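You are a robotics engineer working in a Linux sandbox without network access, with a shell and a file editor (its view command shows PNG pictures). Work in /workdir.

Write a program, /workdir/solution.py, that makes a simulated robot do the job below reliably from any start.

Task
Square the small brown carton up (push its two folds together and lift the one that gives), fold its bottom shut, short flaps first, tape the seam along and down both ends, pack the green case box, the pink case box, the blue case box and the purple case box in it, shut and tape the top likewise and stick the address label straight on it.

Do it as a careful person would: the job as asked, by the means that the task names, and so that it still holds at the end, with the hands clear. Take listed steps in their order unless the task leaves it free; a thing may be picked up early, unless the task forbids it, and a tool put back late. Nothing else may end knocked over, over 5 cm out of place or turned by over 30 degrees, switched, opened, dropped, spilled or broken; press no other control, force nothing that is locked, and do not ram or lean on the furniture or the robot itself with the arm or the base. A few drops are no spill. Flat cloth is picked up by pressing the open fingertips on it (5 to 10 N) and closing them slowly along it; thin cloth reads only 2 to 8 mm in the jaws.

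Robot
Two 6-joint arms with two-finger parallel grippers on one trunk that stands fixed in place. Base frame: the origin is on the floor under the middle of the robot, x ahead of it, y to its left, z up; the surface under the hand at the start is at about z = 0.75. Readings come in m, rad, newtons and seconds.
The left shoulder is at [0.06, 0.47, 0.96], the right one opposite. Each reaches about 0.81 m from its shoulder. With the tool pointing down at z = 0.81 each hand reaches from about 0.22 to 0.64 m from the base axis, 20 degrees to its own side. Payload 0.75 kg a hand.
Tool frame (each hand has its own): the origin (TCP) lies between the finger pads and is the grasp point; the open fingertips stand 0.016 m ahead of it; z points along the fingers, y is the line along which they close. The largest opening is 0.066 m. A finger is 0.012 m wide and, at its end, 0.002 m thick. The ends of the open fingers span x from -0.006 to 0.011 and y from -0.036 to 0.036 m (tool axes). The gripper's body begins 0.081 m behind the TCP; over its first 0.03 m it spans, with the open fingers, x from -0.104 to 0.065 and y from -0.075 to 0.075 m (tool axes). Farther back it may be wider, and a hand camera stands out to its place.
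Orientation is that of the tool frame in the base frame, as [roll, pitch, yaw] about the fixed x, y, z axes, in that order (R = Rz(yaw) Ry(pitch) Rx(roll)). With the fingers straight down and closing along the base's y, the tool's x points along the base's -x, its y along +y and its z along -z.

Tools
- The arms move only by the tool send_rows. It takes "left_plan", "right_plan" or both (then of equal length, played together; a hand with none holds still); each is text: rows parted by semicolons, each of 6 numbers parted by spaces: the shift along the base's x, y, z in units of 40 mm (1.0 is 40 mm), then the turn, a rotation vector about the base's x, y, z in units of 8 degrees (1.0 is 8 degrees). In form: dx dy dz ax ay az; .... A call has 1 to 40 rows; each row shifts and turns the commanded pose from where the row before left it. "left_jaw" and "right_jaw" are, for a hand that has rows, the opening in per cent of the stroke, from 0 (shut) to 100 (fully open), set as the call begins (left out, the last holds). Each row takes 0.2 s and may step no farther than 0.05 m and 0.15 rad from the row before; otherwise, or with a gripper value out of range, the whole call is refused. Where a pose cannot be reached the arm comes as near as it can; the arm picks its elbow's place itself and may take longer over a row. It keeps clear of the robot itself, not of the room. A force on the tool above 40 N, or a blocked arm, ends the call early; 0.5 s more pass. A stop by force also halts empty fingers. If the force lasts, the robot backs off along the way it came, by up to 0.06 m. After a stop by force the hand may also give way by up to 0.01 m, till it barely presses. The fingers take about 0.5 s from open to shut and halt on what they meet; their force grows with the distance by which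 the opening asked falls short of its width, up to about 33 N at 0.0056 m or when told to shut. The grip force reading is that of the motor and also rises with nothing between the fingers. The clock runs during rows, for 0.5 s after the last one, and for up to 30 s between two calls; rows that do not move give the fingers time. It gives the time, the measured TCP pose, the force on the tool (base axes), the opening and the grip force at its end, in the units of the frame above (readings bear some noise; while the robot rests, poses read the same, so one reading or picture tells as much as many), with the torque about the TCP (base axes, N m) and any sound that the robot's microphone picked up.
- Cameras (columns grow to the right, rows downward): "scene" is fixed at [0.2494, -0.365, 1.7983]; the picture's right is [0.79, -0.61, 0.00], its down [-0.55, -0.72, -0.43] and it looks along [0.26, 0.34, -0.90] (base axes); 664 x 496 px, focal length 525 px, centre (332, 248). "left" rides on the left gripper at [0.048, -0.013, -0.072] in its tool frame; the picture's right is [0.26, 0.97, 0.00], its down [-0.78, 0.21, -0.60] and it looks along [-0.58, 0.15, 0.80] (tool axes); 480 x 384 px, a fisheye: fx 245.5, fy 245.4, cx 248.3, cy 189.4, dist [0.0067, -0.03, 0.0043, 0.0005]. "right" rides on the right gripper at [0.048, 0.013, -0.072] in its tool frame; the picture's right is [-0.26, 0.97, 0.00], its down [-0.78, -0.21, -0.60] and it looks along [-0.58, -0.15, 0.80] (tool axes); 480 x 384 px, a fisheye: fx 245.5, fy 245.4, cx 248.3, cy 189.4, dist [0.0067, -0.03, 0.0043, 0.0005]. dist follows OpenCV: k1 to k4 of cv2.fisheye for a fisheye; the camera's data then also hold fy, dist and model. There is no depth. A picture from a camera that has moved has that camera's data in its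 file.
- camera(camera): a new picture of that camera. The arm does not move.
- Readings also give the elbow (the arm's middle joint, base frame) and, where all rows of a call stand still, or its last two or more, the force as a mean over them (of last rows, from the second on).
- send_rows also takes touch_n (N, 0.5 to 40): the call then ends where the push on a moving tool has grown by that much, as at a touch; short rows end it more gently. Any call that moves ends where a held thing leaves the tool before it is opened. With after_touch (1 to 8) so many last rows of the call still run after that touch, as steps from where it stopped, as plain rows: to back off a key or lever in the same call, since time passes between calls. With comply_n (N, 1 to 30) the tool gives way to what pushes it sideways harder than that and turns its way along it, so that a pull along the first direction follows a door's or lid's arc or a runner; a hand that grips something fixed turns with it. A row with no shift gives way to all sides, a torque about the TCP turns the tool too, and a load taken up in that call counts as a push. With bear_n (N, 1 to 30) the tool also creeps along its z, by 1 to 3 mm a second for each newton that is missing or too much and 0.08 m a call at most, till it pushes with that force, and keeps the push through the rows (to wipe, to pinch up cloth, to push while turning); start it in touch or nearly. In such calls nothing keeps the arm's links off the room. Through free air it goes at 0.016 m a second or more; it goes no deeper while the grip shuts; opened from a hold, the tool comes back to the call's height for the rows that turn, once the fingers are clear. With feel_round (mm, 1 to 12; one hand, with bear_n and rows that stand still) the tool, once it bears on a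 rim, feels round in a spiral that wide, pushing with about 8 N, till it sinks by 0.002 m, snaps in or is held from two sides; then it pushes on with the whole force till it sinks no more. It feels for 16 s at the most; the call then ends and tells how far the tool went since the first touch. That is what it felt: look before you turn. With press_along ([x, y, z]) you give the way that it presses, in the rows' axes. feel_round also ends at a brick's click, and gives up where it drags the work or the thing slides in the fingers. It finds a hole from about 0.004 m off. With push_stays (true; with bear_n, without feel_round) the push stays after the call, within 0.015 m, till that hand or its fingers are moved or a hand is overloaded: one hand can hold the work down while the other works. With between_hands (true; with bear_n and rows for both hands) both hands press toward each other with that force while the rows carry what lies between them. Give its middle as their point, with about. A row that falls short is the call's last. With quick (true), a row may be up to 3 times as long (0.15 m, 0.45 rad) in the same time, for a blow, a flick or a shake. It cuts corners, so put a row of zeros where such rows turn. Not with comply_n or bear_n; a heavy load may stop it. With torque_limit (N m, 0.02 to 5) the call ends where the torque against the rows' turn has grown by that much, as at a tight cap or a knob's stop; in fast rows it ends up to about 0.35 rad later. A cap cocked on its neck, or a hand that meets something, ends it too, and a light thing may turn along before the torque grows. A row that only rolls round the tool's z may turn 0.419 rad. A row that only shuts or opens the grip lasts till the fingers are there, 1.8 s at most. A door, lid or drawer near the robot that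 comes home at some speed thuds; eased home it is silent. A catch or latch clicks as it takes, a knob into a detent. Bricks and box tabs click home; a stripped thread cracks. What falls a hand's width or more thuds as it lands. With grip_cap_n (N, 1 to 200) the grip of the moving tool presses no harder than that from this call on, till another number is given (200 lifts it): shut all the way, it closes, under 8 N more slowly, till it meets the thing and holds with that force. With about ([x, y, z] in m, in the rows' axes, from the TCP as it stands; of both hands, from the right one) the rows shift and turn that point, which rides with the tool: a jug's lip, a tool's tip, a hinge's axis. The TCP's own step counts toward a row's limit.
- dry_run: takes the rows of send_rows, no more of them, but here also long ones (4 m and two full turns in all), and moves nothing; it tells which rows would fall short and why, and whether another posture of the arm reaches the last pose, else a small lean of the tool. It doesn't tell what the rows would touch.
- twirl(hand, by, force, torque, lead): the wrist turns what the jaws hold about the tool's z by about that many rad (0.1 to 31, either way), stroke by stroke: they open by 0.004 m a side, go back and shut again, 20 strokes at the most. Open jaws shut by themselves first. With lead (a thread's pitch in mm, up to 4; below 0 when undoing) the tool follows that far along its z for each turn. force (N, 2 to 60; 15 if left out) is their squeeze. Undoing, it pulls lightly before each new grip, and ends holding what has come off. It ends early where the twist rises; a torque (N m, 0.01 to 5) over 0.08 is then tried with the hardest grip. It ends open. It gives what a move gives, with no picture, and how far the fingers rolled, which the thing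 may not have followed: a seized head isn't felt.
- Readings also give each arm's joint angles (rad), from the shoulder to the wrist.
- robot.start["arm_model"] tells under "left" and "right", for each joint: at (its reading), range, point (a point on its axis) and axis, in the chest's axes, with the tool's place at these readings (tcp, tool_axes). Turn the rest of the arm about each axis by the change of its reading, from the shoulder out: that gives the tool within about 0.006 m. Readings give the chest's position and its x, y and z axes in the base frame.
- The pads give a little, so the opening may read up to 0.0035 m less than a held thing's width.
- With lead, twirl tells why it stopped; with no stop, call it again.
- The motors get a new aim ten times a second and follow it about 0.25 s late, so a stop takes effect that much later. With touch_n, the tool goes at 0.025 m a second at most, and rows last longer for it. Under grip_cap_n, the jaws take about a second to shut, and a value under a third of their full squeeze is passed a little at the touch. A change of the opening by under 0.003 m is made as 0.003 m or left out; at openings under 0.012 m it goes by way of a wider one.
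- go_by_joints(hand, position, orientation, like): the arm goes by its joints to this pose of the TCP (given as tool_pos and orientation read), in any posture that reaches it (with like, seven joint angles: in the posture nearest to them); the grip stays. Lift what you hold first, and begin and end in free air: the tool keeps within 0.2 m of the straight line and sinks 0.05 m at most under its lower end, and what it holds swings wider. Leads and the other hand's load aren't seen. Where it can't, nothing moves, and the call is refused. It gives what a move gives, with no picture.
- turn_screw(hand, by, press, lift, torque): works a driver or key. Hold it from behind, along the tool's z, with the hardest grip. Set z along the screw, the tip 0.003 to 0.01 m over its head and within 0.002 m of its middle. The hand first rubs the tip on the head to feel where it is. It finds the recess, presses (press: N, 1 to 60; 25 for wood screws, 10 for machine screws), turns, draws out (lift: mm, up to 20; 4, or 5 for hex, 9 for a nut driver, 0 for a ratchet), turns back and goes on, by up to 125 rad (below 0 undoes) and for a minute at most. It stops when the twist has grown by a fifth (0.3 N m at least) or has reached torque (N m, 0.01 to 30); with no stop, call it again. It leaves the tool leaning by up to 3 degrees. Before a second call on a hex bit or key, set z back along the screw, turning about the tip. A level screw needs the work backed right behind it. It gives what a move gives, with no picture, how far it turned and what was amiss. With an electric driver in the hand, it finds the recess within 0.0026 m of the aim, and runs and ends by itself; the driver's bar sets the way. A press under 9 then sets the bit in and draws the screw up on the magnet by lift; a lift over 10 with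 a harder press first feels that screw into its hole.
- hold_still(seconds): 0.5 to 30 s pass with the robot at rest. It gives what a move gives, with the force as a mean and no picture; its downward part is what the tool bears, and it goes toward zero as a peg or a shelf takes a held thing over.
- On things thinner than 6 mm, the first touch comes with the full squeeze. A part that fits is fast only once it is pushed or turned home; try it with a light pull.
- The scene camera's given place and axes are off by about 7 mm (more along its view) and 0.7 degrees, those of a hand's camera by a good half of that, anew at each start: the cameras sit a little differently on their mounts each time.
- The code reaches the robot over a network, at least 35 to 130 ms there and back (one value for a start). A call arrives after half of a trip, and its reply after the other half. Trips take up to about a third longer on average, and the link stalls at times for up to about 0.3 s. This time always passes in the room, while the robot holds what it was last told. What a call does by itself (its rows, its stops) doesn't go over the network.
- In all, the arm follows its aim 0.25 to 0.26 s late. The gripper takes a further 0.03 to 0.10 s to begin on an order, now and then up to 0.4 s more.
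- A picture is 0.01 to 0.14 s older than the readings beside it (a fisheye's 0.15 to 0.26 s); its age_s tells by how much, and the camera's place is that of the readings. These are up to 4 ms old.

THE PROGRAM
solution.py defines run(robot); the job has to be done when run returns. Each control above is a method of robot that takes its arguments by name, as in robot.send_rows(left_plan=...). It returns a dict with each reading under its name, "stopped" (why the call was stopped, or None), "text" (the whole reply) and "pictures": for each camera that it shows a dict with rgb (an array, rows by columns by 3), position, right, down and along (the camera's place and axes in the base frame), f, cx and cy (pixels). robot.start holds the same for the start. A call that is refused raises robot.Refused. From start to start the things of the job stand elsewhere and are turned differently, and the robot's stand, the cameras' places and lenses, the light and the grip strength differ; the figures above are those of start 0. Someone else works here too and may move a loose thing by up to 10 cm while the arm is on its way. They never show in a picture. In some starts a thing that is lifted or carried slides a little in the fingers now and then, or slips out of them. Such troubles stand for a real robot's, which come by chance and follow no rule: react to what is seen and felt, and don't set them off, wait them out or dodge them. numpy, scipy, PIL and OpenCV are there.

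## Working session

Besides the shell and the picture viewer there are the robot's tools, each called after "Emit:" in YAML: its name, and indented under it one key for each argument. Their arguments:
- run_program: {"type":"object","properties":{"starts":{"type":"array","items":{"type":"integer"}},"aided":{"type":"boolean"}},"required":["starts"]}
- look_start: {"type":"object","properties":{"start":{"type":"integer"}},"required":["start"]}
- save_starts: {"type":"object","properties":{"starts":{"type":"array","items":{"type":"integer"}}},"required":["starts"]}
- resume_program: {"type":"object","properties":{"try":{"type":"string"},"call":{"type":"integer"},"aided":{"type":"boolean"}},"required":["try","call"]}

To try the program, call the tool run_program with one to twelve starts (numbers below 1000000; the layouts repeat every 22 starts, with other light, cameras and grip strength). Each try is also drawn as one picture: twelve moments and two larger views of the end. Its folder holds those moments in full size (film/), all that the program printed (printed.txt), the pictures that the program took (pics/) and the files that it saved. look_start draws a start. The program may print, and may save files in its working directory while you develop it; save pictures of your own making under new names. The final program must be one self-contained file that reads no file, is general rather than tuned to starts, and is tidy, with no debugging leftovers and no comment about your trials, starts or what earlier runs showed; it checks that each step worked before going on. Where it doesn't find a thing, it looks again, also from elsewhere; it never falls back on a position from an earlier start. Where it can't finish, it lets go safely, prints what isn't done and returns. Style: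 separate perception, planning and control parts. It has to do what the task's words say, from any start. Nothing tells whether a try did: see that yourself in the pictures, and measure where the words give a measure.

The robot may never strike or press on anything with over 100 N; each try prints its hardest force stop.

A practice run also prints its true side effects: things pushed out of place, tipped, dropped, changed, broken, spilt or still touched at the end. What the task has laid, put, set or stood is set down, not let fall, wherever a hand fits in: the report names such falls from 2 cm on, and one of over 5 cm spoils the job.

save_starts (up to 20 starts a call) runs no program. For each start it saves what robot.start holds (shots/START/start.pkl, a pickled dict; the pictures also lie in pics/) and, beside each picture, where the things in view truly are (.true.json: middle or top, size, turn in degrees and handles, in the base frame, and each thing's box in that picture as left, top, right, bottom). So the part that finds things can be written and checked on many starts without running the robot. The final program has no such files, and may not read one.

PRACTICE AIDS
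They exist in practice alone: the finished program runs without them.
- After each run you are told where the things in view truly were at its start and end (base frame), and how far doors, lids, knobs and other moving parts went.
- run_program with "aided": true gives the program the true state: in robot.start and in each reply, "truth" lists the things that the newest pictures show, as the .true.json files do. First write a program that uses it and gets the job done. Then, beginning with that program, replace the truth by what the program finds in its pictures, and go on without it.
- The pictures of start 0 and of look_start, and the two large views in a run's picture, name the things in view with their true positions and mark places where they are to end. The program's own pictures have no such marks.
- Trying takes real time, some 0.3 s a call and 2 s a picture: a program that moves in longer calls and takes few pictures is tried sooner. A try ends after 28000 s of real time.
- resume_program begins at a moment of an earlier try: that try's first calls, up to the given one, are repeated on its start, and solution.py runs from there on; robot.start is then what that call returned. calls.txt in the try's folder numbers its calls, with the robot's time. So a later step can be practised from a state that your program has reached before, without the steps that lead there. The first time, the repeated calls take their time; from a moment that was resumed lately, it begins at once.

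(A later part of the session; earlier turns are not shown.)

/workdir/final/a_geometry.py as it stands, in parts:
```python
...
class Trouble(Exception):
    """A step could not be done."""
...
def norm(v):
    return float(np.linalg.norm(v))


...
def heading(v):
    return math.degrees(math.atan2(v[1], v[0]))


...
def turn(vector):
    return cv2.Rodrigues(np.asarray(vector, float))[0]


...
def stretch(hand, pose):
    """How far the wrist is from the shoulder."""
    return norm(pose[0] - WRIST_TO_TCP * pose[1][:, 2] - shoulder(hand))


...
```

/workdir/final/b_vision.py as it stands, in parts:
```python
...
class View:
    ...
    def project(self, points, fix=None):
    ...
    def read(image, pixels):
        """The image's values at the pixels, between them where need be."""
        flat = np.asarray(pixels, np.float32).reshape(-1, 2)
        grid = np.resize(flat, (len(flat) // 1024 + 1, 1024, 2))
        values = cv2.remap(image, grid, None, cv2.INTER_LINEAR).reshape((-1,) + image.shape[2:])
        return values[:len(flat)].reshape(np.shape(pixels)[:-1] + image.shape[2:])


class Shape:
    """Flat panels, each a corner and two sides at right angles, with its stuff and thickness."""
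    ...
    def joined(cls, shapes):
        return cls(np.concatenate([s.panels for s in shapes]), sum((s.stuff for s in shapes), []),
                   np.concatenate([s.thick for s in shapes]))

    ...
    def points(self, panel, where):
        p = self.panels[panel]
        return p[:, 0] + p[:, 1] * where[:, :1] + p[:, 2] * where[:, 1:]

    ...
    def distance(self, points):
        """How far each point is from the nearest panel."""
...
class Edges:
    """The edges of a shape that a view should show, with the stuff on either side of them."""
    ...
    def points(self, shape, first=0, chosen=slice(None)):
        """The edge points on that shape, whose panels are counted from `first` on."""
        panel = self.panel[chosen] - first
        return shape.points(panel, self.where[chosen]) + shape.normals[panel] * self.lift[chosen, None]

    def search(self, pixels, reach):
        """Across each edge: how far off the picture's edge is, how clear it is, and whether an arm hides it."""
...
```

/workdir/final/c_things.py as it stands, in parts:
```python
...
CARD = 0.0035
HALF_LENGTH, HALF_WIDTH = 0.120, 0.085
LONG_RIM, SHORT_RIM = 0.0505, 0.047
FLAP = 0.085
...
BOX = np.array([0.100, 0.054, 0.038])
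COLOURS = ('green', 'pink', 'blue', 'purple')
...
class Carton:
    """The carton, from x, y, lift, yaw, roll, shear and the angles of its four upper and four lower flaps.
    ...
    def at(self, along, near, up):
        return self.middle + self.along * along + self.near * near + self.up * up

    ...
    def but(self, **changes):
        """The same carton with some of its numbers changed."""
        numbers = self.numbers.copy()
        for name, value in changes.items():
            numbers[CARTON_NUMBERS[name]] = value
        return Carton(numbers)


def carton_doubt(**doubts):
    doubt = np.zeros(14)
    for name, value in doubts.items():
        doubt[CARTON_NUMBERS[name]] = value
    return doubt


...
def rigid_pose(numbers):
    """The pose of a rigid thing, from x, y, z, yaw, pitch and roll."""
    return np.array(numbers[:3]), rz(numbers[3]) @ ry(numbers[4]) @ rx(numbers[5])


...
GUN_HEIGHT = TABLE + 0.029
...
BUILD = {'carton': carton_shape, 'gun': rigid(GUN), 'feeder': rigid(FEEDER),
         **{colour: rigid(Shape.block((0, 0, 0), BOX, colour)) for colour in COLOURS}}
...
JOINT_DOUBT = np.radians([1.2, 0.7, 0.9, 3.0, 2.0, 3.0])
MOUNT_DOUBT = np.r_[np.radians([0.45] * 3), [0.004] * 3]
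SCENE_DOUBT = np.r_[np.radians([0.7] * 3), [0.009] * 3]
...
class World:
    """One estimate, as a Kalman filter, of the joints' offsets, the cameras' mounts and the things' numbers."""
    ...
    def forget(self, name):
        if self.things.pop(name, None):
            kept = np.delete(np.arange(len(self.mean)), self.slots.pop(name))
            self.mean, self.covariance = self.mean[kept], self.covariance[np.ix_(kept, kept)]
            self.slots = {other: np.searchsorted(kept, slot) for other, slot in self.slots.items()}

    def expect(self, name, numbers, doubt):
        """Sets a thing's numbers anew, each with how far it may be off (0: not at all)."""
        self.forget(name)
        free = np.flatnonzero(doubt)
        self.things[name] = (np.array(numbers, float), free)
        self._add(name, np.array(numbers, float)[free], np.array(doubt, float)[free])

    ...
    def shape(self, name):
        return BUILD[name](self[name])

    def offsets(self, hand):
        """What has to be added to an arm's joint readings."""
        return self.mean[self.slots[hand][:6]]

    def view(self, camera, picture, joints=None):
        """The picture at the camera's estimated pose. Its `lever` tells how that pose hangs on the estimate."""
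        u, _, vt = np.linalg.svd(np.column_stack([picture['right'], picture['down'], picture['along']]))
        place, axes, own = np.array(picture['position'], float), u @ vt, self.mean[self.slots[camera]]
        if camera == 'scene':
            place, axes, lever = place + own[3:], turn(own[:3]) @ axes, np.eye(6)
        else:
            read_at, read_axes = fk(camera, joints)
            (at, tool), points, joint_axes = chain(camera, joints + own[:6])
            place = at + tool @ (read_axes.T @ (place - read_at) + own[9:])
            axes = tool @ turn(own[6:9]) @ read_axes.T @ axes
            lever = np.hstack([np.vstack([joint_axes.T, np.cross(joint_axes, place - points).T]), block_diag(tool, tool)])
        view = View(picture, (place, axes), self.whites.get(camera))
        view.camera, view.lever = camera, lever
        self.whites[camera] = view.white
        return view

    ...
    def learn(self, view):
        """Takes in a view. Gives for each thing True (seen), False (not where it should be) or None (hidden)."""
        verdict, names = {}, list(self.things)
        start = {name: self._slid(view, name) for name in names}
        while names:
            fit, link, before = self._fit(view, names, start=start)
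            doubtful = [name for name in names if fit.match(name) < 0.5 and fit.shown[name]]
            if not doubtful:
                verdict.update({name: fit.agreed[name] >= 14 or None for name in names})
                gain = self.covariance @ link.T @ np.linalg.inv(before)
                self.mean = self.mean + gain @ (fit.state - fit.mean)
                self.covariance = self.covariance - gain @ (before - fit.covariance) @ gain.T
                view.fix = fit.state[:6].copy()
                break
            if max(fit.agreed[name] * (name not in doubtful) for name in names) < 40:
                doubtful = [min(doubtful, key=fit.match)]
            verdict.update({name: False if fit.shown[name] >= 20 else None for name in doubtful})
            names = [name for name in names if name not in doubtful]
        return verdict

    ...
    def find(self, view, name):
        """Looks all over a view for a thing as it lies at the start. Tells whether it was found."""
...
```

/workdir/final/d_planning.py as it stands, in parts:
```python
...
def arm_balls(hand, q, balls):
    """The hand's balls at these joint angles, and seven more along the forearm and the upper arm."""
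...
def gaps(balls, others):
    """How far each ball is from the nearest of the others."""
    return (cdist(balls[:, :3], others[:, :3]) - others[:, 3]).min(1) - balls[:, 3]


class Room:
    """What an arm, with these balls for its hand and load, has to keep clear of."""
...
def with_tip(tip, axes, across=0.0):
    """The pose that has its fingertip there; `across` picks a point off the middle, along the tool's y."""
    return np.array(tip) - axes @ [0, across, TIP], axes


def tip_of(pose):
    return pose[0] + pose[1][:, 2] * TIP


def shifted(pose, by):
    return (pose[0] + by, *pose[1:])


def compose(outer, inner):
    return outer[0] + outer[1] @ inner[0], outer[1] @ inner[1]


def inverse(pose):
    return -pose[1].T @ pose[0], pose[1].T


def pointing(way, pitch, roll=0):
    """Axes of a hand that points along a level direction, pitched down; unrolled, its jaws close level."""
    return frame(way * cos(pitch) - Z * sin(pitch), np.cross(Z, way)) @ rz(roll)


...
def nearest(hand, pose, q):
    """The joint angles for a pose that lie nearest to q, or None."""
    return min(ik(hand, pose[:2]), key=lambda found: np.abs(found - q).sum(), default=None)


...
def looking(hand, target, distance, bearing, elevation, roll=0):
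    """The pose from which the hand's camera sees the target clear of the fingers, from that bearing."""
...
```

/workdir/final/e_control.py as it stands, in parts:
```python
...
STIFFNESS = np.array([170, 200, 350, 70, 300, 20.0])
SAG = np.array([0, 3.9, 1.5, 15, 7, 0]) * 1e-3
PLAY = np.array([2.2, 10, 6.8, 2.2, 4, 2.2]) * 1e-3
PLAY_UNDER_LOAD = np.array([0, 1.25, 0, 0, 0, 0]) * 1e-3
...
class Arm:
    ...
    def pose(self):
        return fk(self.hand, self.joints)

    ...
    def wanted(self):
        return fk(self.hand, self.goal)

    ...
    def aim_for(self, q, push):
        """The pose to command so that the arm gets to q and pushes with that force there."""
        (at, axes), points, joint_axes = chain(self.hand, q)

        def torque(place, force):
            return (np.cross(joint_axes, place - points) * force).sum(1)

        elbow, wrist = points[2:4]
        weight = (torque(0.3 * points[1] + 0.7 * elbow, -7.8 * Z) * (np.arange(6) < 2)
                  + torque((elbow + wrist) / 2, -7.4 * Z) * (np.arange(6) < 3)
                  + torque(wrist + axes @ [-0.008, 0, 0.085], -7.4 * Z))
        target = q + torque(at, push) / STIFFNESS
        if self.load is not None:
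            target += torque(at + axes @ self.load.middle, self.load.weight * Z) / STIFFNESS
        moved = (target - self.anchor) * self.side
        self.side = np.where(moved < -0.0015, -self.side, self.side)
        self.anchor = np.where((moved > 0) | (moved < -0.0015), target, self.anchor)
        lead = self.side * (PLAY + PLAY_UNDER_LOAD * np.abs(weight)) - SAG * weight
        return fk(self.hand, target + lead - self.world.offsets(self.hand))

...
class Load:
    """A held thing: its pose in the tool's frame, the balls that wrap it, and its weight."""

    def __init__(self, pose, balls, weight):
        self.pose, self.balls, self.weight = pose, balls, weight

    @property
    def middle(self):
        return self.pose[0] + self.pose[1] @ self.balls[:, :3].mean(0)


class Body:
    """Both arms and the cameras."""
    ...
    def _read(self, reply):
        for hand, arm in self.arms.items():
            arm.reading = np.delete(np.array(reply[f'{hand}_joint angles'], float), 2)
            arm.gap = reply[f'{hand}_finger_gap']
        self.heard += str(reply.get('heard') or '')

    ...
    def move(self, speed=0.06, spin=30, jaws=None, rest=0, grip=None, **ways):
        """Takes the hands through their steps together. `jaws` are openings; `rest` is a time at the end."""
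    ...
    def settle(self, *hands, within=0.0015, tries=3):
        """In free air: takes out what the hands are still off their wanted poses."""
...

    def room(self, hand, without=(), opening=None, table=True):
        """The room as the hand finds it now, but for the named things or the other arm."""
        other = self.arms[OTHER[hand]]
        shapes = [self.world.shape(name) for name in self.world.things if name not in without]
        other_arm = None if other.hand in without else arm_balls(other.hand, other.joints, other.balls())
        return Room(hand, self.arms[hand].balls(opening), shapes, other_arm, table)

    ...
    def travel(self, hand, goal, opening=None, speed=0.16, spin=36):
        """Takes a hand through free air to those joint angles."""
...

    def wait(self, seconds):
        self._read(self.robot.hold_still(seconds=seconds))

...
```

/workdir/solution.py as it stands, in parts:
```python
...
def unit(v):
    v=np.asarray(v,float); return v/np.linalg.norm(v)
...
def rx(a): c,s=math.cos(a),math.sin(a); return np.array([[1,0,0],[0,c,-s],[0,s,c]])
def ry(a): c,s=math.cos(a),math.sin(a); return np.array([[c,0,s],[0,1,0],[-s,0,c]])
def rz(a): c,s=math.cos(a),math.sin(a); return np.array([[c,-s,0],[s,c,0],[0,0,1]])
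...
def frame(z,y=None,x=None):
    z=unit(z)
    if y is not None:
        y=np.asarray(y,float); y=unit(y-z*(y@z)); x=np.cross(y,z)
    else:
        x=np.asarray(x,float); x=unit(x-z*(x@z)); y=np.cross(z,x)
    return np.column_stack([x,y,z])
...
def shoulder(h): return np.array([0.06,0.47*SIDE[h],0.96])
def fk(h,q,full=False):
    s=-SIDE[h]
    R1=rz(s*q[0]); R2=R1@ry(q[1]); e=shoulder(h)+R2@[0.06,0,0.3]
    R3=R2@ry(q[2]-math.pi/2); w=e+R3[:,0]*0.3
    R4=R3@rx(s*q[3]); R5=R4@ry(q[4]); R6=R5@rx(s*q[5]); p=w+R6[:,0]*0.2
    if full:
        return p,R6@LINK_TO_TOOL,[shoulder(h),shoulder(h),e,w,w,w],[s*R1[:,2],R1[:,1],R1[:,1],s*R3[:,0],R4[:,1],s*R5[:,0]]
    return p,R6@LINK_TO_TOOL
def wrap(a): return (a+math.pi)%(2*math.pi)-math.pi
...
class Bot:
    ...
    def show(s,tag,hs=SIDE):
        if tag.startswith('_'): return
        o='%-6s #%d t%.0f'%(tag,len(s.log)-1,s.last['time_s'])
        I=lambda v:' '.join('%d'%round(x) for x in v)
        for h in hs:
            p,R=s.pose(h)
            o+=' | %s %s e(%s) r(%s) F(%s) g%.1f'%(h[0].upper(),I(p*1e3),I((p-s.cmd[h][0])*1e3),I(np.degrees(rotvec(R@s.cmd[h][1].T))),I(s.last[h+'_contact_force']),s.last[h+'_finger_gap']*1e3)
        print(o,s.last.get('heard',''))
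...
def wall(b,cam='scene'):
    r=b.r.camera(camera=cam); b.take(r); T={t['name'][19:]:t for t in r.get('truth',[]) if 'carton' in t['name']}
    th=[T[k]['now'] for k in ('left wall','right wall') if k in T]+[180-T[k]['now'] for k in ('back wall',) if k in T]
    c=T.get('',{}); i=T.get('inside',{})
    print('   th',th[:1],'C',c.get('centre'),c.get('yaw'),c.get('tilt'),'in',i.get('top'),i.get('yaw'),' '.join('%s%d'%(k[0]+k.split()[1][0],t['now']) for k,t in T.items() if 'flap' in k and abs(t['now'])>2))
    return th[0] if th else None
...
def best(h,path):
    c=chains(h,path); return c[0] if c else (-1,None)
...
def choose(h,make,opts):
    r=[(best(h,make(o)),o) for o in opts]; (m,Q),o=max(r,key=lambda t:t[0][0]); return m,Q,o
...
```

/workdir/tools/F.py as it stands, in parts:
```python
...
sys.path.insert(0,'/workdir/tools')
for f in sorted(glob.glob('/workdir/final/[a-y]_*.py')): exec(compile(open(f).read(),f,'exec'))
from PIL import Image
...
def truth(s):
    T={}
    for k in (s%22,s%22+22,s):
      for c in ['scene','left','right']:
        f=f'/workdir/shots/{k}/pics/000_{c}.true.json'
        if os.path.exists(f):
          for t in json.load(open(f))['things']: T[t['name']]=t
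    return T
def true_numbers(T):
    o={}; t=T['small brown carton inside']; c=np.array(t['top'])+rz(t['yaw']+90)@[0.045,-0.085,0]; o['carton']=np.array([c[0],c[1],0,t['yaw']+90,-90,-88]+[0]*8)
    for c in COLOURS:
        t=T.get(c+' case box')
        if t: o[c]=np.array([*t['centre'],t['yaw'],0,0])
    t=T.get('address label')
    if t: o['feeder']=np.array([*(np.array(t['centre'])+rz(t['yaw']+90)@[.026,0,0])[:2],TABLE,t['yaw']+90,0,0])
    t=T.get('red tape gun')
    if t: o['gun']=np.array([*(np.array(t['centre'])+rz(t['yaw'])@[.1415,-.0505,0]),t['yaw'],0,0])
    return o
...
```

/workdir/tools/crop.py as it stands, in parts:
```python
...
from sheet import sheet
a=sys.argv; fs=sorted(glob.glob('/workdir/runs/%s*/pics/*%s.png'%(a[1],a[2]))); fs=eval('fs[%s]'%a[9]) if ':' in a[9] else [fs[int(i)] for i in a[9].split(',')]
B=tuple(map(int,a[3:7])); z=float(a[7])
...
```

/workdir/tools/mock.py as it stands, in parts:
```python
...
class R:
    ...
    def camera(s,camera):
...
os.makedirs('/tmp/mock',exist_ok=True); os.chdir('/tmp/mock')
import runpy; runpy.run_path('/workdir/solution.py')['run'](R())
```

```bash
cd /workdir; python3 - <<'E'
def sub(f,a,b):
    s=open(f).read(); assert s.count(a)==1,(f,a,s.count(a)); open(f,'w').write(s.replace(a,b))
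f='final/c_things.py'
sub(f,"""        verdict, names = {}, list(self.things)
        start =""","""        verdict, names = {}, list(self.things)
        if view.camera in HANDS:
            self.covariance[self.slots[view.camera][:6], self.slots[view.camera][:6]] += JOINT_DRIFT ** 2
        start =""")
sub(f,"MOUNT_DOUBT = ","JOINT_DRIFT = math.radians(0.05)\nMOUNT_DOUBT = ")
f='final/e_control.py'
sub(f,"""    def room(self, hand, without=(), opening=None, table=True):
        \"\"\"The room as the hand finds it now, but for the named things or the other arm.\"\"\"""","""    def room(self, hand, without=(), opening=None, table=True, more=()):
        \"\"\"The room as the hand finds it now, but for the named things or the other arm, and with more shapes.\"\"\"""")
sub(f,"Room(hand, self.arms[hand].balls(opening), shapes, other_arm, table)","Room(hand, self.arms[hand].balls(opening), shapes + list(more), other_arm, table)")
sub(f,"""    def wait(self, seconds):""","""    def approach(self, hand, make, options, opening=None, least=0.004, **room):
        \"\"\"Chooses among the options and goes to the first pose of the best. Gives that option's arguments.\"\"\"
        arguments, q = choose(self.room(hand, opening=opening, **room), make, options, self.arms[hand].goal, least)
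        self.travel(hand, q, opening)
        return arguments

    def wait(self, seconds):""")
sub(f,"target = q + torque(at, push) / STIFFNESS\n        if self.load is not None:\n            target += torque(at + axes @ self.load.middle, self.load.weight * Z) / STIFFNESS",
"if self.load is None:\n            target = q + torque(at + axes[:, 2] * TIP, push) / STIFFNESS\n        else:\n            target = q + (torque(at + axes @ self.load.pose[0], push)\n                          + torque(at + axes @ self.load.middle, self.load.weight * Z)) / STIFFNESS")
sub(f,'''"""A held thing: its pose in the tool's frame, the balls that wrap it, and its weight."""

    def __init__(self, pose, balls, weight):
        self.pose, self.balls, self.weight = pose, balls, weight''','''"""A held thing: its pose in the tool's frame, the balls that wrap it, and its weight."""

    def __init__(self, name, pose, balls, weight):
        self.name, self.pose, self.balls, self.weight = name, pose, balls, weight''')
E
cat > final/f_looking.py <<'E'
# ======================================================================================
# Looking about
# ======================================================================================

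PARKED = {'left': np.array([-0.05, -0.6, 1.8, 0, 1.7, 0]), 'right': np.array([-0.3, -0.6, 1.8, 0, 1.7, 0])}
# Views over the table: x and y of the spot looked at, then the camera's distance, bearing, elevation and roll.
ROUND = {'left': [(0.46, 0.22, 0.40, 150, 70, 0), (0.60, 0.10, 0.42, 160, 48, 25), (0.42, -0.04, 0.40, 95, 48, -30),
                  (0.42, 0.14, 0.36, 70, 66, -35), (0.46, 0.06, 0.38, 175, 58, 45)],
         'right': [(0.50, -0.48, 0.42, 180, 68, 0), (0.60, -0.16, 0.42, 200, 48, -25), (0.42, -0.04, 0.40, 265, 48, 30),
                   (0.44, -0.24, 0.36, 290, 66, 35), (0.48, -0.40, 0.38, 160, 58, -45)]}
LYING_DOUBT = np.array([0.004, 0.004, 0, 3, 0, 0])


class Scout:
    """Takes the pictures that keep the estimate up to date. `lying` names the things that lie as at the start."""

    def __init__(self, body):
        self.body, self.world, self.lying, self.view = body, body.world, set(BUILD), None

    def look(self, camera):
        """Takes in a picture, looks in it for things that aren't where they were, and gives the verdicts."""
        self.view = self.body.view(camera)
        verdict = self.world.learn(self.view)
        calibrated = camera == 'scene' or sum(seen is True for seen in verdict.values()) > 0
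        lost = [name for name in sorted(self.lying) if verdict.get(name, False) is False]
        if calibrated and sum(self.world.find(self.view, name) for name in lost):
            verdict = self.world.learn(self.view)
        return verdict

    def park(self, *hands):
        for hand in hands:
            if np.abs(self.body.arms[hand].goal - PARKED[hand]).max() > 0.01:
                self.body.travel(hand, PARKED[hand])

    def look_from(self, hand, x, y, distance, bearing, elevation, roll, height=TABLE):
        def make(more, steeper):
            return [looking(hand, np.array([x, y, height]), distance + more, bearing, elevation + steeper, roll)]

        options = [(10 * more + 0.02 * abs(steeper), more, steeper) for more in (0, 0.04, 0.09) for steeper in (0, -10, 10)]
        try:
            self.body.approach(hand, make, options, WIDE, least=0.03)
        except NoRoom:
            return {}
        self.body.move(rest=0.4, jaws={hand: WIDE})
        return self.look(hand)

    def survey(self):
        """Finds all things, and learns from them how the cameras and the joints are off."""
        self.park(*HANDS)
        self.look('scene')
        for _ in range(2):
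            for hand in HANDS:
                for spot in ROUND[hand]:
                    self.look_from(hand, *spot)
                self.park(hand)
            self.look('scene')
            missing = [name for name in BUILD if name not in self.world]
            if not missing and max(self.world.unsure(hand) for hand in HANDS) < 1.0:
                return
        if missing:
            raise Trouble('not found: ' + ', '.join(missing))

    def sees(self, name, doubt, *cameras):
        """Doubts a thing's numbers anew and tells whether any of the cameras finds it there."""
        self.world.expect(name, self.world[name], doubt)
        return any([self.look(camera).get(name) for camera in cameras])

    def locate(self, name, doubt=LYING_DOUBT):
        """Makes sure where a thing is: from above, then with free hands out of the way, then with their cameras."""
        if self.sees(name, doubt, 'scene'):
            return
        free = [hand for hand in HANDS if self.body.arms[hand].load is None]
        self.park(*free)
        if self.sees(name, 2.5 * np.array(doubt), 'scene'):
            return
        for hand in free:
            seen = any(self.look_from(hand, *spot).get(name) for spot in ROUND[hand])
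            self.park(hand)
            if seen:
                return
        raise Trouble(f'the {name} is not to be seen')


E
python3 - <<'E'
def sub(f,a,b):
    s=open(f).read(); assert s.count(a)==1,(f,a,s.count(a)); open(f,'w').write(s.replace(a,b))
sub('/workdir/final/c_things.py','''    def view(self, camera, picture''','''    def unsure(self, hand):
        """The greatest doubt, in degrees, that is left about an arm's offsets."""
        return math.degrees(math.sqrt(np.diag(self.covariance)[self.slots[hand][:6]].max()))

    def view(self, camera, picture''')
E
cat > final/g_boxes.py <<'E'
# ======================================================================================
# The steps: moving the boxes
# ======================================================================================

BOX_GRIP, BOX_WEIGHT = 12, 0.8
GAP_UNDER_BOX = 0.008


def box_grip(lean, flip, skew=0):
    """The tool's pose in a box's frame: the jaws close on its long sides, a little above its middle."""
    return with_tip((0, 0, 0.002), rx(skew) @ ry(lean) @ frame(-Z, flip * Y))


def backed(pose, back, up=0.0):
    return shifted(pose, Z * up - pose[1][:, 2] * back)


def lying_box(x, y, yaw):
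    return np.array([x, y, TABLE + BOX[2] / 2, yaw, 0, 0])


class Skill:
    """What the steps have in common."""

    def __init__(self, body, scout):
        self.body, self.scout, self.world, self.arms = body, scout, body.world, body.arms

    @property
    def carton(self):
        return Carton(self.world['carton'])

    def drag(self, hand, name, spot, goal, force):
        """Presses two open fingertips on a spot of a thing's top and slides it to the goal (x, y, yaw)."""
        now = self.world[name]
        middle, swing = np.r_[now[:2], 0], goal[2] - now[3]

        def make(bearing, pitch, roll, push=0):
            axes = pointing(rz(bearing) @ X, pitch, roll)
            path = [with_tip(middle + share * np.r_[goal[:2] - now[:2], 0] + rz(share * swing) @ (spot - middle),
                             rz(share * swing) @ axes) for share in (0, 0.5, 1)]
            way = np.r_[unit(goal[:2] - now[:2]) * 0.3, -1]
            on = [(*shifted(pose, Z * 0.004), push * (way if k else -Z)) for k, pose in enumerate(path)]
            return [shifted(path[0], Z * 0.04), shifted(path[0], Z * 0.012), *on, shifted(path[-1], Z * 0.04)]

        across = [now[3] + 90 + side + k for side in (0, 180) for k in (0, -15, 15)] if name in COLOURS else range(-90, 91, 15)
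        options = [(0.01 * abs(pitch - 65), bearing, pitch, roll) for bearing in across for pitch in (80, 65, 50, 40)
                   for roll in (0, 180)]
        arguments = self.body.approach(hand, make, options, 0.05, without=[name])
        poses = make(*arguments, force)
        self.body.move(**{hand: poses[1]})
        self.body.settle(hand)
        self.body.move(0.03, **{hand: poses[2]}, rest=0.4)
        self.body.move(0.04, 15, **{hand: poses[3:5]}, rest=0.4)
        self.body.move(0.04, **{hand: [(*self.arms[hand].pose, -0.5 * force * Z), shifted(self.arms[hand].pose, Z * 0.05)]})
        now[[0, 1, 3]] = goal
        return now


class Boxes(Skill):
    """Picks boxes up and sets them down."""

    def _to_box(self, colour, lean, flip, skew):
        grip = compose(rigid_pose(self.world[colour]), box_grip(lean, flip, skew))
        return [backed(grip, 0.03, 0.025), backed(grip, 0.005, 0.022), grip, shifted(grip, Z * 0.06)]

    @staticmethod
    def grips(leans=(0, -15, 15, -30, 30, -45, 45, -55, 55)):
        return [(abs(lean) / 90 + abs(skew) / 15, lean, flip, skew) for lean in leans for flip in (1, -1) for skew in (0, -9, 9)]

    def can_pick(self, hand, colour, options=None):
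        room = self.body.room(hand, [colour, OTHER[hand]], WIDE)
        try:
            return choose(room, lambda *a: self._to_box(colour, *a), options or self.grips(), PARKED[hand], 0.002)[0]
        except NoRoom:
            return None

    def pick(self, hand, colour, options=None):
        """Takes the box up by one of those grips; tells whether it lay there and is held now."""
        body, arm = self.body, self.arms[hand]
        before = self.world[colour]
        grip = body.approach(hand, lambda *a: self._to_box(colour, *a), options or self.grips(), WIDE, 0.002, without=[colour])
        body.settle(hand, within=0.003, tries=1)
        if not self.scout.sees(colour, LYING_DOUBT, hand, 'scene'):
            self.scout.locate(colour)
            return False
        if norm(self.world[colour][:2] - before[:2]) > 0.015 or abs(wrap(self.world[colour][3] - before[3])) > 10:
            return False
        poses = self._to_box(colour, *grip)
        body.move(**{hand: poses[1]})
        body.settle(hand)
        body.move(0.04, **{hand: poses[2]})
        body.settle(hand, within=0.003, tries=1)
        body.move(jaws={hand: 0}, grip=BOX_GRIP, rest=1.2)
        if not 0.049 < arm.gap < 0.058:
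            body.move(jaws={hand: WIDE}, rest=0.6)
            body.move(**{hand: poses[3]})
            return False
        held = compose(inverse(arm.pose), rigid_pose(self.world[colour]))
        arm.load = Load(colour, (held[0] * [1, 0, 1], box_grip(*grip[:2])[1].T), BOX_BALLS, BOX_WEIGHT)
        self.world.forget(colour)
        self.scout.lying.discard(colour)
        body.move(**{hand: poses[3]})
        return True

    def holding(self, hand, pose):
        """The tool's pose at which the held thing has that pose."""
        return compose(pose, inverse(self.arms[hand].load.pose))

    def put(self, hand, places):
        """Sets the held box on the table at the best of the places, each a cost and the box's numbers."""
        body, arm = self.body, self.arms[hand]

        def make(numbers):
            down = self.holding(hand, rigid_pose(numbers))
            return [shifted(down, Z * 0.06), shifted(down, Z * GAP_UNDER_BOX)]

        numbers, = body.approach(hand, make, places, least=0.003)
        above, near = make(numbers)
        body.move(**{hand: near})
        body.settle(hand, within=0.003, tries=1)
        body.move(0.03, **{hand: shifted(near, -Z * (GAP_UNDER_BOX + 0.002))})
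        body.move(jaws={hand: WIDE}, rest=0.6)
        self.world.expect(arm.load.name, numbers, LYING_DOUBT)
        self.scout.lying.add(arm.load.name)
        arm.load = None
        body.move(**{hand: above})

    def _places(self, hand, spots):
        """Those spots that are free, each with the box's long way toward the left shoulder."""
        others = [self.world[name][:2] for name in COLOURS if name in self.world]
        places = []
        for cost, (x, y) in spots:
            if min((norm(other - [x, y]) for other in others), default=1) > 0.115:
                yaw = heading([x, y, 0] - shoulder('left'))
                places += [(cost + abs(k) / 30, lying_box(x, y, yaw + k + half)) for k in (0, -15, 15) for half in (0, 180)]
        return places

    def clear_away(self):
        """Moves the boxes that lie where the carton will be worked on to the left, out of the way."""
        aside = [(3 * abs(x - 0.42) + 4 * abs(y - 0.40), (x, y)) for x in (0.36, 0.42, 0.48, 0.54) for y in (0.34, 0.40, 0.46, 0.53)]
        for _ in range(12):
            in_way = [c for c in COLOURS if self.world[c][0] < 0.56 and -0.3 < self.world[c][1] < 0.31]
            if not in_way:
                return
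            in_way.sort(key=lambda c: -self.world[c][1])
            for hand, colour in itertools.product(HANDS, in_way):
                if self.can_pick(hand, colour):
                    break
            else:
                raise Trouble('a box that is in the way cannot be reached')
            self.scout.park(OTHER[hand])
            if self.pick(hand, colour):
                over = [(0, (x, y)) for x in (0.34, 0.38, 0.42) for y in (0.0, 0.04, 0.08)]
                self.put(hand, self._places(hand, aside if hand == 'left' else over))
                self.scout.look('scene')
        raise Trouble('the boxes could not be cleared away')


E
cat > final/h_erecting.py <<'E'
# ======================================================================================
# The steps: squaring the carton up, standing it on end, sliding it and turning it over
# ======================================================================================

MIDDLE_STATION = (0.41, 0.0, 0.0)
FLAT_DOUBT = carton_doubt(place=0.004, yaw=1.5)
TUBE_DOUBT = carton_doubt(place=0.012, yaw=4, shear=6, upper=2, lower=2)
STANDING_DOUBT = carton_doubt(place=0.012, yaw=4, shear=3, upper=5, lower=3)


def corners(shape):
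    p = shape.panels
    shares = [(a, b) for a in (0, 0.25, 0.5, 0.75, 1) for b in (0, 0.5, 1)]
    return np.concatenate([p[:, 0] + a * p[:, 1] + b * p[:, 2] for a, b in shares])


class Erecting(Skill):
    """Brings the carton into shape and into place."""

    def room_for(self, cartons):
        """How near the other things come to the carton in any of those states."""
        others = Shape.joined([self.world.shape(name) for name in self.world.things if name != 'carton' and name not in self.packed])
        return min(others.distance(corners(carton.shape)).min() for carton in cartons)

    packed = ()

    @staticmethod
    def opened(flat, angle, shift=0.0):
        """The lying carton with its end walls at that angle to the table, the wall under it shifted along."""
        slide = flat.along * (HALF_WIDTH * (-sin(flat.shear) - cos(angle)) + shift)
        return flat.but(place=(flat.middle + slide)[:2], shear=angle - 90)

    def _shift(self, flat):
        """How far the carton is slid along as it opens, for the right hand to reach over it."""
        return min(0.0, -0.14 - self.opened(flat, 90).middle[1])

    def _squaring_cost(self, flat):
        states = [flat] + [self.opened(flat, angle, self._shift(flat)) for angle in (60, 90, 135)]
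        right_tip = flat.middle - flat.along * 0.23
        gun = self.world.shape('gun').distance(right_tip[None] + Z * 0.02)[0]
        return (max(0, 1 - self.room_for(states) / 0.025) * 4 + max(0, 1 - gun / 0.05) * 4 + abs(flat.yaw) / 12
                + abs(flat.middle[0] - 0.42) / 0.04 + max(0, abs(flat.middle[1] + 0.19) - 0.04) / 0.04)

    def place_flat(self):
        """Slides the flat carton to where both hands reach it and it has room to open."""
        for _ in range(4):
            self.scout.locate('carton', FLAT_DOUBT)
            flat = self.carton
            goals = [flat.but(place=(x, y), yaw=0) for x in (0.385, 0.40, 0.42) for y in np.arange(-0.28, -0.05, 0.03)]
            goal = min(goals, key=lambda g: self._squaring_cost(g) + 3 * norm(g.middle - flat.middle))
            if self._squaring_cost(flat) < self._squaring_cost(goal) + 0.8:
                return
            self.scout.park('left')
            spot = np.r_[(flat.middle - flat.along * 0.02)[:2], TABLE + 2 * CARD]
            numbers = self.drag('right', 'carton', spot, np.r_[goal.middle[:2], 0], 9)
            self.world.expect('carton', numbers, FLAT_DOUBT * 4)
            self.scout.park('right')
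            self.scout.look('scene')

    def square(self):
        """The left fingers stop the fold that lies on the table while the right ones push the other fold toward
        it and lift it. The walls are then bent well past upright, so that they spring back to square."""
        body, flat = self.body, self.carton
        shift, along = self._shift(flat), flat.along

        def foot(offset):
            return np.r_[self.opened(self.carton, 90).middle[:2], TABLE] + along * offset

        def stop(lean, moved=0.0, height=0.0):
            axes = frame(-flat.up * 0.18 - along * sin(lean) - Z * cos(lean), -flat.up)
            return with_tip(foot(HALF_LENGTH + 0.011 + moved) + Z * height, axes)

        def lifter(angle, lean, moved=0.0, height=0.0, contact=0.012):
            fold = foot(moved - HALF_LENGTH - 0.17 * cos(angle) + 0.003) + Z * (0.007 + 0.17 * sin(angle) + height)
            axes = frame(along * sin(lean) - Z * cos(lean) - flat.up * np.interp(angle, (25, 90), (0, 0.25)), flat.up)
            return fold - axes @ [-0.006 - 0.287 * contact, 0, TIP - contact], axes

        def both(angle, force, lean=5, share=0.0, stop_lean=24, stop_press=9.0, press=0.0, height=0.0):
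            left = (*stop(stop_lean, shift * share, 0.003 * (share > 0)), -along * force - Z * stop_press)
            return left, (*lifter(angle, lean, shift * share, height), along * force - Z * press)

        def go(*steps, speed=0.05):
            body.move(speed, 25, left=[left for left, _ in steps], right=[right for _, right in steps])

        def outside(height):
            return shifted(lifter(2, 5), -along * 0.006 + Z * (height + 0.001))

        body.approach('left', lambda: [stop(24, height=0.05), stop(24, height=0.015)], [(0,)], 0)
        body.approach('right', lambda: [outside(0.05), outside(0.015)], [(0,)], 0)
        if not self.scout.sees('carton', FLAT_DOUBT, 'left', 'right', 'scene') or norm(self.carton.middle - flat.middle) > 0.015:
            raise Trouble('the carton is not where it lay')
        body.move(left=stop(24, height=0.014), right=outside(0.014))
        body.settle(*HANDS)
        body.move(0.02, left=(*stop(24), -3 * Z), right=(*outside(0), -1.5 * Z), rest=0.2)
        go(both(2, 4, press=1), both(2, 10), both(14, 12), both(14, 18), both(14, 22), both(25, 14), speed=0.035)
        go(both(38, 9, stop_press=4))
        if (self.arms['right'].pose[0] - self.arms['right'].wanted[0]) @ along > 0.012:
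            raise Trouble('the fold did not give')
        go(both(45, 7, 0, 0.45, stop_press=0), both(55, 6, -8, 1, 30, 0), both(65, 5, -18, 1, 36, 0, 2),
           both(74, 4, -25, 1, 44, 0, 4, -0.004), both(80, 3, -30, 1, 50, 0, 5, -0.008), both(88, 3, -32, 1, 50, 0, 10, -0.012))
        away = stop(50, shift + 0.03, 0.015)
        body.move(left=[away, shifted(away, along * 0.09 + Z * 0.05)])
        over = [(*lifter(angle, -32, shift, -0.012), along * 3 - Z * 7) for angle in (97, 105, 113, 120, 128, 135, 142)]
        body.move(0.04, right=over, rest=3)
        body.move(0.05, right=[lifter(angle, lean, shift) for angle, lean in ((130, -30), (118, -30), (105, -28), (90, -20), (78, -15))])
        body.move(right=shifted(self.arms['right'].wanted, -along * 0.04 + Z * 0.05))
        self.scout.lying.discard('carton')
        self.world.expect('carton', self.opened(self.carton, 90, shift).numbers, TUBE_DOUBT)
        self.scout.park(*HANDS)
        self.scout.locate('carton', TUBE_DOUBT)

    def stand_up(self):
        """Pinches the topmost bottom flap, lifts the carton by it and swings it upright about its far lower edge."""
        body, tube, arm = self.body, self.carton, self.arms['right']
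        goal = self.station(tube.but(roll=0, shear=0), MIDDLE_STATION)
        foot = goal.at(0, HALF_WIDTH + 0.002, -LONG_RIM - FLAP)
        pinch = np.array([-0.087, 0, 0.105])
        to_pinch = pinch - [0.087, 0, -LONG_RIM - FLAP]

        def make(yaw, flip):
            def hand(place, carton_yaw, roll, bend):
                return place, rz(carton_yaw) @ ry(roll + bend) @ rx(yaw) @ frame(-Z, flip * X)

            start = self.carton.at(0, -0.087, 0.105)
            hanging = foot + rz(goal.yaw) @ ry(-38) @ (to_pinch * [-1, 1, 1]) + Z * 0.015
            poses = [hand(start + (hanging - start) * [share, share, min(1, 1.2 * share)], tube.yaw + (goal.yaw - tube.yaw) * share,
                          52 * share - 90, 12 * (1 - share)) for share in np.linspace(0, 1, 5)]
            poses += [hand(foot + rz(goal.yaw) @ ry(38 * share - 38) @ ((to_pinch + [0.018 * share, 0, 0]) * [-1, 1, 1]) - Z * 0.004,
                           goal.yaw, 38 * share - 38, -20 * share) for share in np.linspace(0, 1, 5)]
            return [backed(poses[0], 0.075), *poses, backed(poses[-1], 0.06, 0.01)]

        options = [(abs(yaw - 25) / 40, yaw, flip) for yaw in (0, 15, 25, 35, 45) for flip in (1, -1)]
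        arguments = body.approach('right', make, options, 0.046, without=['carton'])
        if not self.scout.sees('carton', TUBE_DOUBT / 3, 'right', 'scene') or norm(self.carton.middle - tube.middle) > 0.015:
            raise Trouble('the carton is not where it lay')
        poses = make(*arguments)
        body.move(right=poses[:2])
        body.settle('right')
        body.move(jaws={'right': 0}, grip=10, rest=1.4)
        body.move(0.06, 17, right=poses[2:-1], rest=0.4)
        body.move(jaws={'right': 0.033}, rest=0.6)
        body.move(right=poses[-1], grip=200)
        self.world.expect('carton', goal.numbers, STANDING_DOUBT)
        self.scout.park('right')
        self.scout.locate('carton', STANDING_DOUBT)

    def station(self, carton, wish):
        """The carton at that station (x, y, yaw), or as near to it as other things allow."""
        tried = [carton.but(place=(wish[0] + dx, wish[1] + dy), yaw=wish[2]) for dx in (0, -0.015, -0.03) for dy in (0, -0.02, -0.04, 0.02)]
        return min(tried, key=lambda c: max(0, 0.03 - self.room_for([c])) * 4 + norm(c.middle[:2] - wish[:2]))


E
cat > final/y_job.py <<'E'
# ======================================================================================
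# The job
# ======================================================================================

class Job:
    def __init__(self, robot):
        self.world = World()
        self.body = Body(robot, self.world)
        self.scout = Scout(self.body)
        self.boxes, self.erecting = [kind(self.body, self.scout) for kind in (Boxes, Erecting)]

    def steps(self):
        return [('survey', self.scout.survey),
                ('clear', self.boxes.clear_away),
                ('flat', self.erecting.place_flat),
                ('square', self.erecting.square),
                ('stand', self.erecting.stand_up)]

    def do(self, name, step):
        step()


def run(robot):
    job = Job(robot)
    for name, step in job.steps():
        job.do(name, step)
E
cat > tools/dev.py <<'E'

# ---------------- development hooks ----------------
import pickle as _pk, os as _os, glob as _gl, traceback as _tb, time as _tm, io as _io
np.set_printoptions(precision=3,suppress=True,linewidth=200)
class _Proxy:
    def __init__(s,r,n): s.r=r; s.n=n; s.start=r.start; s.Refused=r.Refused; s.truth={}; s.fresh=[]; s.last=r.start; s.pics=0
    def __getattr__(s,k):
        f=getattr(s.r,k)
        def call(**a):
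            s.n+=1; r=f(**a)
            if 'time_s' in r: s.last=r
            if r.get('truth') is not None and k=='camera':
                t=r['truth']; s.fresh=t['things'] if isinstance(t,dict) else t; s.truth.update({x['name']:x for x in s.fresh})
            if r.get('stopped'): print('  #%d STOP %s'%(s.n,str(r['stopped'])[:90]))
            if r.get('heard') and DEV.get('heard',1): print('  #%d heard %s'%(s.n,r['heard']))
            return r
        return call
class _P(_pk.Pickler):
    def persistent_id(s,o):
        if isinstance(o,_Proxy): return 'robot'
        if isinstance(o,View): return 'none'
        if isinstance(o,type) and globals().get(o.__name__) is o: return 'class '+o.__name__
class _U(_pk.Unpickler):
    def persistent_load(s,k): return s.robot if k=='robot' else None if k=='none' else globals()[k[6:]]
def true_carton(fresh):
    T={t['name'][19:]:t for t in fresh if 'carton' in t['name']}; A=[];B=[]
    for n,t in T.items():
        if n.endswith('flap') and 'pivot' in t:
            s,e=n.split()[:2]; e=1 if e=='top' else -1
            A.append({'front':(0,-.085,.0505*e),'back':(0,.085,.0505*e),'left':(.12,0,.047*e),'right':(-.12,0,.047*e)}[s]); B.append(t['pivot'])
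    th=[T[k]['now'] for k in ('left wall','right wall') if k in T]+[180-T[k]['now'] for k in ('back wall',) if k in T]
    fl=lambda e:' '.join('%.0f'%T[k]['now'] if k in T else '?' for k in ['%s %s flap'%(s,e) for s in ('left','front','right','back')])
    o='th %s bot %s top %s'%(th[:1],fl('bottom'),fl('top'))
    if len(A)>2 and th:
        A=np.array(A); A[:,0]-=A[:,1]*cos(th[0]); A[:,1]*=sin(th[0]); B=np.array(B); R=Rotation.align_vectors(B-B.mean(0),A-A.mean(0))[0].as_matrix(); c=B.mean(0)-R@A.mean(0)
        o='%s yaw %.1f t %s '%(np.round(c*1e3).astype(int),math.degrees(math.atan2(-R[0,0],R[1,0])),np.round(R[:,2],2))+o
    return o
def report(job,tag='',shoot=True,things=True):
    p=job.body.robot; w=job.world
    if DEV.get('mock'): return
    if shoot: p.camera(camera='scene')
    if 'carton' in w:
        c=Carton(w['carton']); print('   %s est %s yaw %.1f roll %.0f sh %.1f up %s'%(tag,np.round(c.middle*1e3).astype(int),c.yaw,c.roll,c.shear,np.round(c.upper).astype(int)))
    if p.fresh:
        print('   %s tru %s'%(tag,true_carton(p.fresh)))
        T={t['name']:t for t in p.fresh}; o=[]
        for n in COLOURS:
            t=T.get(n+' case box')
            if t and n in w: e=w[n][:3]-t['centre']; o.append('%s %.0f %.0f %.0f'%(n[:2],*e[:2]*1e3,wrap(w[n][3]-t['yaw'],180)))
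        if things and o: print('   box err',' | '.join(o))
def where(job,tag=''):
    b=job.body; o='   #%d %s'%(b.robot.n,tag); I=lambda v:' '.join('%d'%round(x) for x in v)
    for h,a in b.arms.items():
        if np.abs(a.goal-PARKED[h]).max()>0.01: o+=' |%s tip %s e(%s) F(%s) g%.1f'%(h[0].upper(),I(tip_of(a.pose)*1e3),I((tip_of(a.pose)-tip_of(a.wanted))*1e3),I(b.robot.last[h+'_contact_force']),a.gap*1e3)
    print(o)
def _wrap_moves(job):
    if not DEV.get('trace'): return
    for fn in ('move','settle'):
        def make(f,fn):
            def g(self,*a,**k):
                import sys; fr=sys._getframe(1)
                try: return f(self,*a,**k)
                finally:
                    if job.tracing and fr.f_code.co_name not in ('travel','look_from'):
                        where(job,'%s:%d%s'%(fr.f_code.co_name,fr.f_lineno,fn[0]*(fn!='move')))
                        if DEV.get('truths') and fn=='move' and not DEV.get('mock'):
                            self.robot.camera(camera='scene'); t=true_carton(self.robot.fresh)
                            if t!=getattr(job,'_t',''): print('        ',t)
                            job._t=t
            return g
        setattr(Body,fn,make(getattr(Body,fn),fn))
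def _wrap_looks(job):
    f=Scout.look
    def g(self,camera):
        v=f(self,camera)
        if DEV.get('looks') or any(x is False for x in v.values()): print('   #%d look %s'%(self.body.robot.n,camera),' '.join(n[:3]+{True:'+',False:'!',None:'?'}[x] for n,x in v.items() if DEV.get('looks') or x is False))
        if DEV.get('keep',1) and self.view is not None:
            _pk.dump((self.world.__dict__,self.view.given,self.view.fix,camera,{h:a.reading for h,a in self.body.arms.items()}),open('look%03d.pkl'%self.body.robot.n,'wb'))
            img=np.ascontiguousarray(self.view.rgb[...,::-1]); sh=Shape.joined([self.world.shape(n) for n in self.world.things]); e=Edges(self.view,sh,self.view.fix)
            if len(e.panel):
                for p in self.view.project(e.points(sh)): cv2.circle(img,tuple(np.round(p*8).astype(int)),6,(0,0,255),-1,cv2.LINE_AA,3)
            cv2.imwrite('look%03d.jpg'%self.body.robot.n,img)
        return v
    Scout.look=g
def run(robot):
    proxy=_Proxy(robot,0); job=Job(proxy); first=0
    if DEV.get('resume'):
        u=_U(open(DEV['resume'],'rb')); u.robot=proxy; n,name,state=u.load(); proxy.n=n
        fresh=job; job.world,job.body,job.scout=state['world'],state['body'],state['scout']
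        for k,v in fresh.__dict__.items():
            if isinstance(v,Skill): v.__dict__.update(state[k].__dict__ if k in state else dict(body=job.body,scout=job.scout,world=job.world,arms=job.body.arms))
        first=[s[0] for s in job.steps()].index(name)+1
    job.tracing=False; _wrap_moves(job); _wrap_looks(job)
    for name,step in job.steps()[first:]:
        job.tracing=any(k in name for k in DEV.get('trace') or ()); t0=_tm.process_time()
        try: (globals().get('dev_'+name.replace(' ','_')) and (lambda:globals()['dev_'+name.replace(' ','_')](job)) or (lambda:job.do(name,step)))()
        except Exception as e:
            tb=_tb.extract_tb(e.__traceback__); print('FAILED',name,'#%d'%proxy.n,repr(e),' < '.join('%s:%d'%(f.name,f.lineno) for f in tb[:1:-1][:5])); 
            if not DEV.get('mock'): where(job); report(job)
            return job
        if not DEV.get('mock'):
            job.tracing=False; report(job,things=DEV.get('boxes',0)) if DEV.get('report',1) else 0
            _P(open('ck_%s.pkl'%name.replace(' ','_'),'wb')).dump((proxy.n,name,{k:v for k,v in job.__dict__.items()}))
            print('== %s #%d t%.0f cpu%.0f'%(name,proxy.n,proxy.last['time_s'],_tm.process_time()-t0))
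        if name==DEV.get('until'): break
    return job
E
cat > build.py <<'E'
#!/usr/bin/env python3
"""build.py [final] | [from=RUNNO:step] [until=step] [trace=a,b] [truths=1] [looks=1] [extra=file]"""
import sys,glob,pickle,re
src=''.join(open(f).read() for f in sorted(glob.glob('/workdir/final/[a-y]_*.py')))
if sys.argv[1:]!=['final']:
    D=dict(a.split('=') for a in sys.argv[1:])
    for k in D:
        if D[k].isdigit(): D[k]=int(D[k])
    if 'trace' in D: D['trace']=D['trace'].split(',')
    if 'from' in D:
        no,step=D.pop('from').split(':'); d=glob.glob('/workdir/runs/%s*'%(no if '_' in no else no.zfill(3)))
        d=[x for x in d if x.endswith(no)] if '_' in no else d; assert len(d)==1,d
        D['resume']=d[0]+'/ck_%s.pkl'%step
        print('resume',d[0].split('/')[-1],re.search(r'== %s #(\d+)'%step.replace('_',' '),open(d[0]+'/printed.txt').read()).group(1))
    src+='\nDEV=%r\n'%D+open('/workdir/tools/dev.py').read()
    if 'extra' in D: src+=open(D['extra']).read()
open('/workdir/solution.py','w').write(src)
E
chmod +x build.py
cat > tools/mock2.py <<'E'
"""mock2.py starts(a-b,c) [until] : kinematic dry run of final/"""
import sys,glob,pickle,io,contextlib,time,os
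os.environ['OMP_NUM_THREADS']=os.environ['OPENBLAS_NUM_THREADS']='1'
def one(s):
    G={'__name__':'m'}; exec(open('/workdir/tools/F.py').read(),G); N=G['true_numbers'](G['truth'](s))
    src=''.join(open(f).read() for f in sorted(glob.glob('/workdir/final/[a-y]_*.py')))
    D={'mock':1,'keep':0,'until':sys.argv[2] if len(sys.argv)>2 else None,'trace':sys.argv[3].split(',') if len(sys.argv)>3 else None}
    exec(compile(src+'\nDEV=%r\n'%D+open('/workdir/tools/dev.py').read()+open('/workdir/tools/mock_hooks.py').read(),'sol','exec'),G)
    out=io.StringIO(); t=time.time()
    with contextlib.redirect_stdout(out): G['mock'](pickle.load(open('/workdir/shots/%d/start.pkl'%s,'rb')),N)
    return '%2d (%.0fs) %s'%(s,time.time()-t,out.getvalue().strip())
if __name__=='__main__':
    S=[]
    for p in sys.argv[1].split(','): a=p.split('-'); S+=range(int(a[0]),int(a[-1])+1)
    from multiprocessing import Pool
    with Pool(min(len(S),os.cpu_count())) as P:
        for o in P.imap(one,S): print(o)
E
cat > tools/mock_hooks.py <<'E'

class _Mock:
    class Refused(Exception): pass
    def __init__(s,start):
        s.start=start; s.q={h:np.delete(np.array(start[h+'_joint angles']),2) for h in HANDS}; s.cmd={h:fk(h,s.q[h]) for h in HANDS}; s.gap=dict.fromkeys(HANDS,WIDE); s.held=dict.fromkeys(HANDS,0); s.t=0; s.job=None; s.worst={}
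    def reply(s):
        r={'stopped':None,'time_s':s.t}
        for h in HANDS: r.update({h+'_joint angles':np.insert(s.q[h],2,0),h+'_finger_gap':s.gap[h],h+'_contact_force':[0,0,0]})
        return r
    def note(s,key,c,lim):
        if c<lim:
            import sys; f=sys._getframe(); names=[]
            while f: names.append(f); f=f.f_back
            f=[f for f in names if isinstance(f.f_locals.get('self'),(Skill,Scout))][0]
            k='%s:%d %s'%(f.f_code.co_name,f.f_lineno,key); s.worst[k]=min(s.worst.get(k,9),c)
    def send_rows(s,**a):
        rows={h:np.array([[float(x) for x in r.split()] for r in a[h+'_plan'].split(';')]) for h in HANDS if h+'_plan' in a}
        assert len({len(r) for r in rows.values()})==1; b=s.job.body; w=s.job.world
        for h in rows:
            assert np.linalg.norm(rows[h][:,:3],axis=1).max()*.04<=.05 and np.linalg.norm(rows[h][:,3:],axis=1).max()*math.radians(8)<=.15
            if h+'_jaw' in a:
                g=a[h+'_jaw']/100*WIDE; p,R=fk(h,s.q[h])
                if g>=s.held[h]: s.held[h]=0
                if g<s.gap[h] and not s.held[h]:
                    for n,wd in [(c,.054) for c in COLOURS]+[('gun',.0216)]:
                        if n in w and g<wd<s.gap[h] and w.shape(n).distance(p[None])[0]<.021: s.held[h]=wd
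                s.gap[h]=max(g,s.held[h])
        for k in range(len(rows[h])):
            for h in rows:
                r=rows[h][k]; s.cmd[h]=(s.cmd[h][0]+r[:3]*.04,turn(r[3:]*math.radians(8))@s.cmd[h][1]); q=nearest(h,s.cmd[h],s.q[h])
                assert q is not None and np.abs(q-s.q[h]).max()<1,'jump %s %s'%(s.q[h],q)
                s.q[h]=q
            s.t+=.2
            if k%2==0:
                for h in rows:
                    balls=arm_balls(h,s.q[h],b.arms[h].balls(s.gap[h])); o=OTHER[h]
                    s.note(h[0]+' arms',gaps(balls,arm_balls(o,s.q[o],b.arms[o].balls(s.gap[o]))).min(),.004)
                    s.note(h[0]+' furniture',(FURNITURE.distance(balls[:,:3])-balls[:,3]).min(),.004)
                    s.note(h[0]+' reach',.6-stretch(h,s.cmd[h]),.015); s.note(h[0]+' q5',abs(s.q[h][4])/1e3,.00012)
                    for n in w.things:
                        if n!='carton' and not (n in COLOURS+('gun',) and w.shape(n).distance(s.cmd[h][0][None])[0]<.03): s.note(h[0]+' '+n,(w.shape(n).distance(balls[:,:3])-balls[:,3]).min(),.002)
        s.t+=.5; return s.reply()
    def go_by_joints(s,**a): return s.reply()
    def hold_still(s,seconds): s.t+=seconds; return s.reply()
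def mock(start,N):
    SAG[:]=0; PLAY[:]=0; PLAY_UNDER_LOAD[:]=0; STIFFNESS[:]=1e9; m=_Mock(start)
    if 'gun' not in N: c=Carton(N['carton']); N['gun']=np.array([.62,corners(c.shape)[:,1].min()-.165,GUN_HEIGHT,5,0,0])
    def look(self,camera):
        for n in self.lying:
            if n not in self.world: self.world.expect(n,N[n],np.ones(len(N[n])))
        return dict.fromkeys(self.world.things,True)
    Scout.look=look; World.unsure=lambda s,h:0
    init=Job.__init__
    def init2(self,robot): init(self,robot); m.job=self
    Job.__init__=init2
    if 'mock_more' in globals(): mock_more(m)
    job=run(m)
    print('t%.0f n%d'%(m.t,job.body.robot.n),'; '.join('%s %.1f'%(k,v*1e3) for k,v in m.worst.items()))
E
nproc; time python3 tools/mock2.py 0-3
```

```text
2
 0 (4s) t182 n83
 1 (3s) t182 n83
 2 (3s) t184 n83
 3 (3s) t166 n73
real	0m8.061s
user	0m14.125s
sys	0m0.194s
```

```bash
cd /workdir; python3 tools/mock2.py 4-21; ./build.py until=clear looks=1 boxes=1
```

```text
 4 (4s) t187 n83
 5 (3s) t165 n76
 6 (4s) t182 n83
 7 (3s) t170 n73
 8 (3s) t167 n73
 9 (4s) t181 n83
10 (4s) t168 n73
11 (4s) t167 n73
12 (3s) t168 n73
13 (4s) t183 n83
14 (3s) t167 n76
15 (4s) t180 n83
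16 (2s) FAILED clear #46 Trouble('a box that is in the way cannot be reached') clear_away:1395 < do:1575
t75 n46
17 (4s) t167 n73
18 (3s) t166 n76
19 (4s) t200 n85 pick:1326 r q5 0.0; park:1195 r q5 0.1
20 (4s) t168 n73
21 (4s) t166 n73
```

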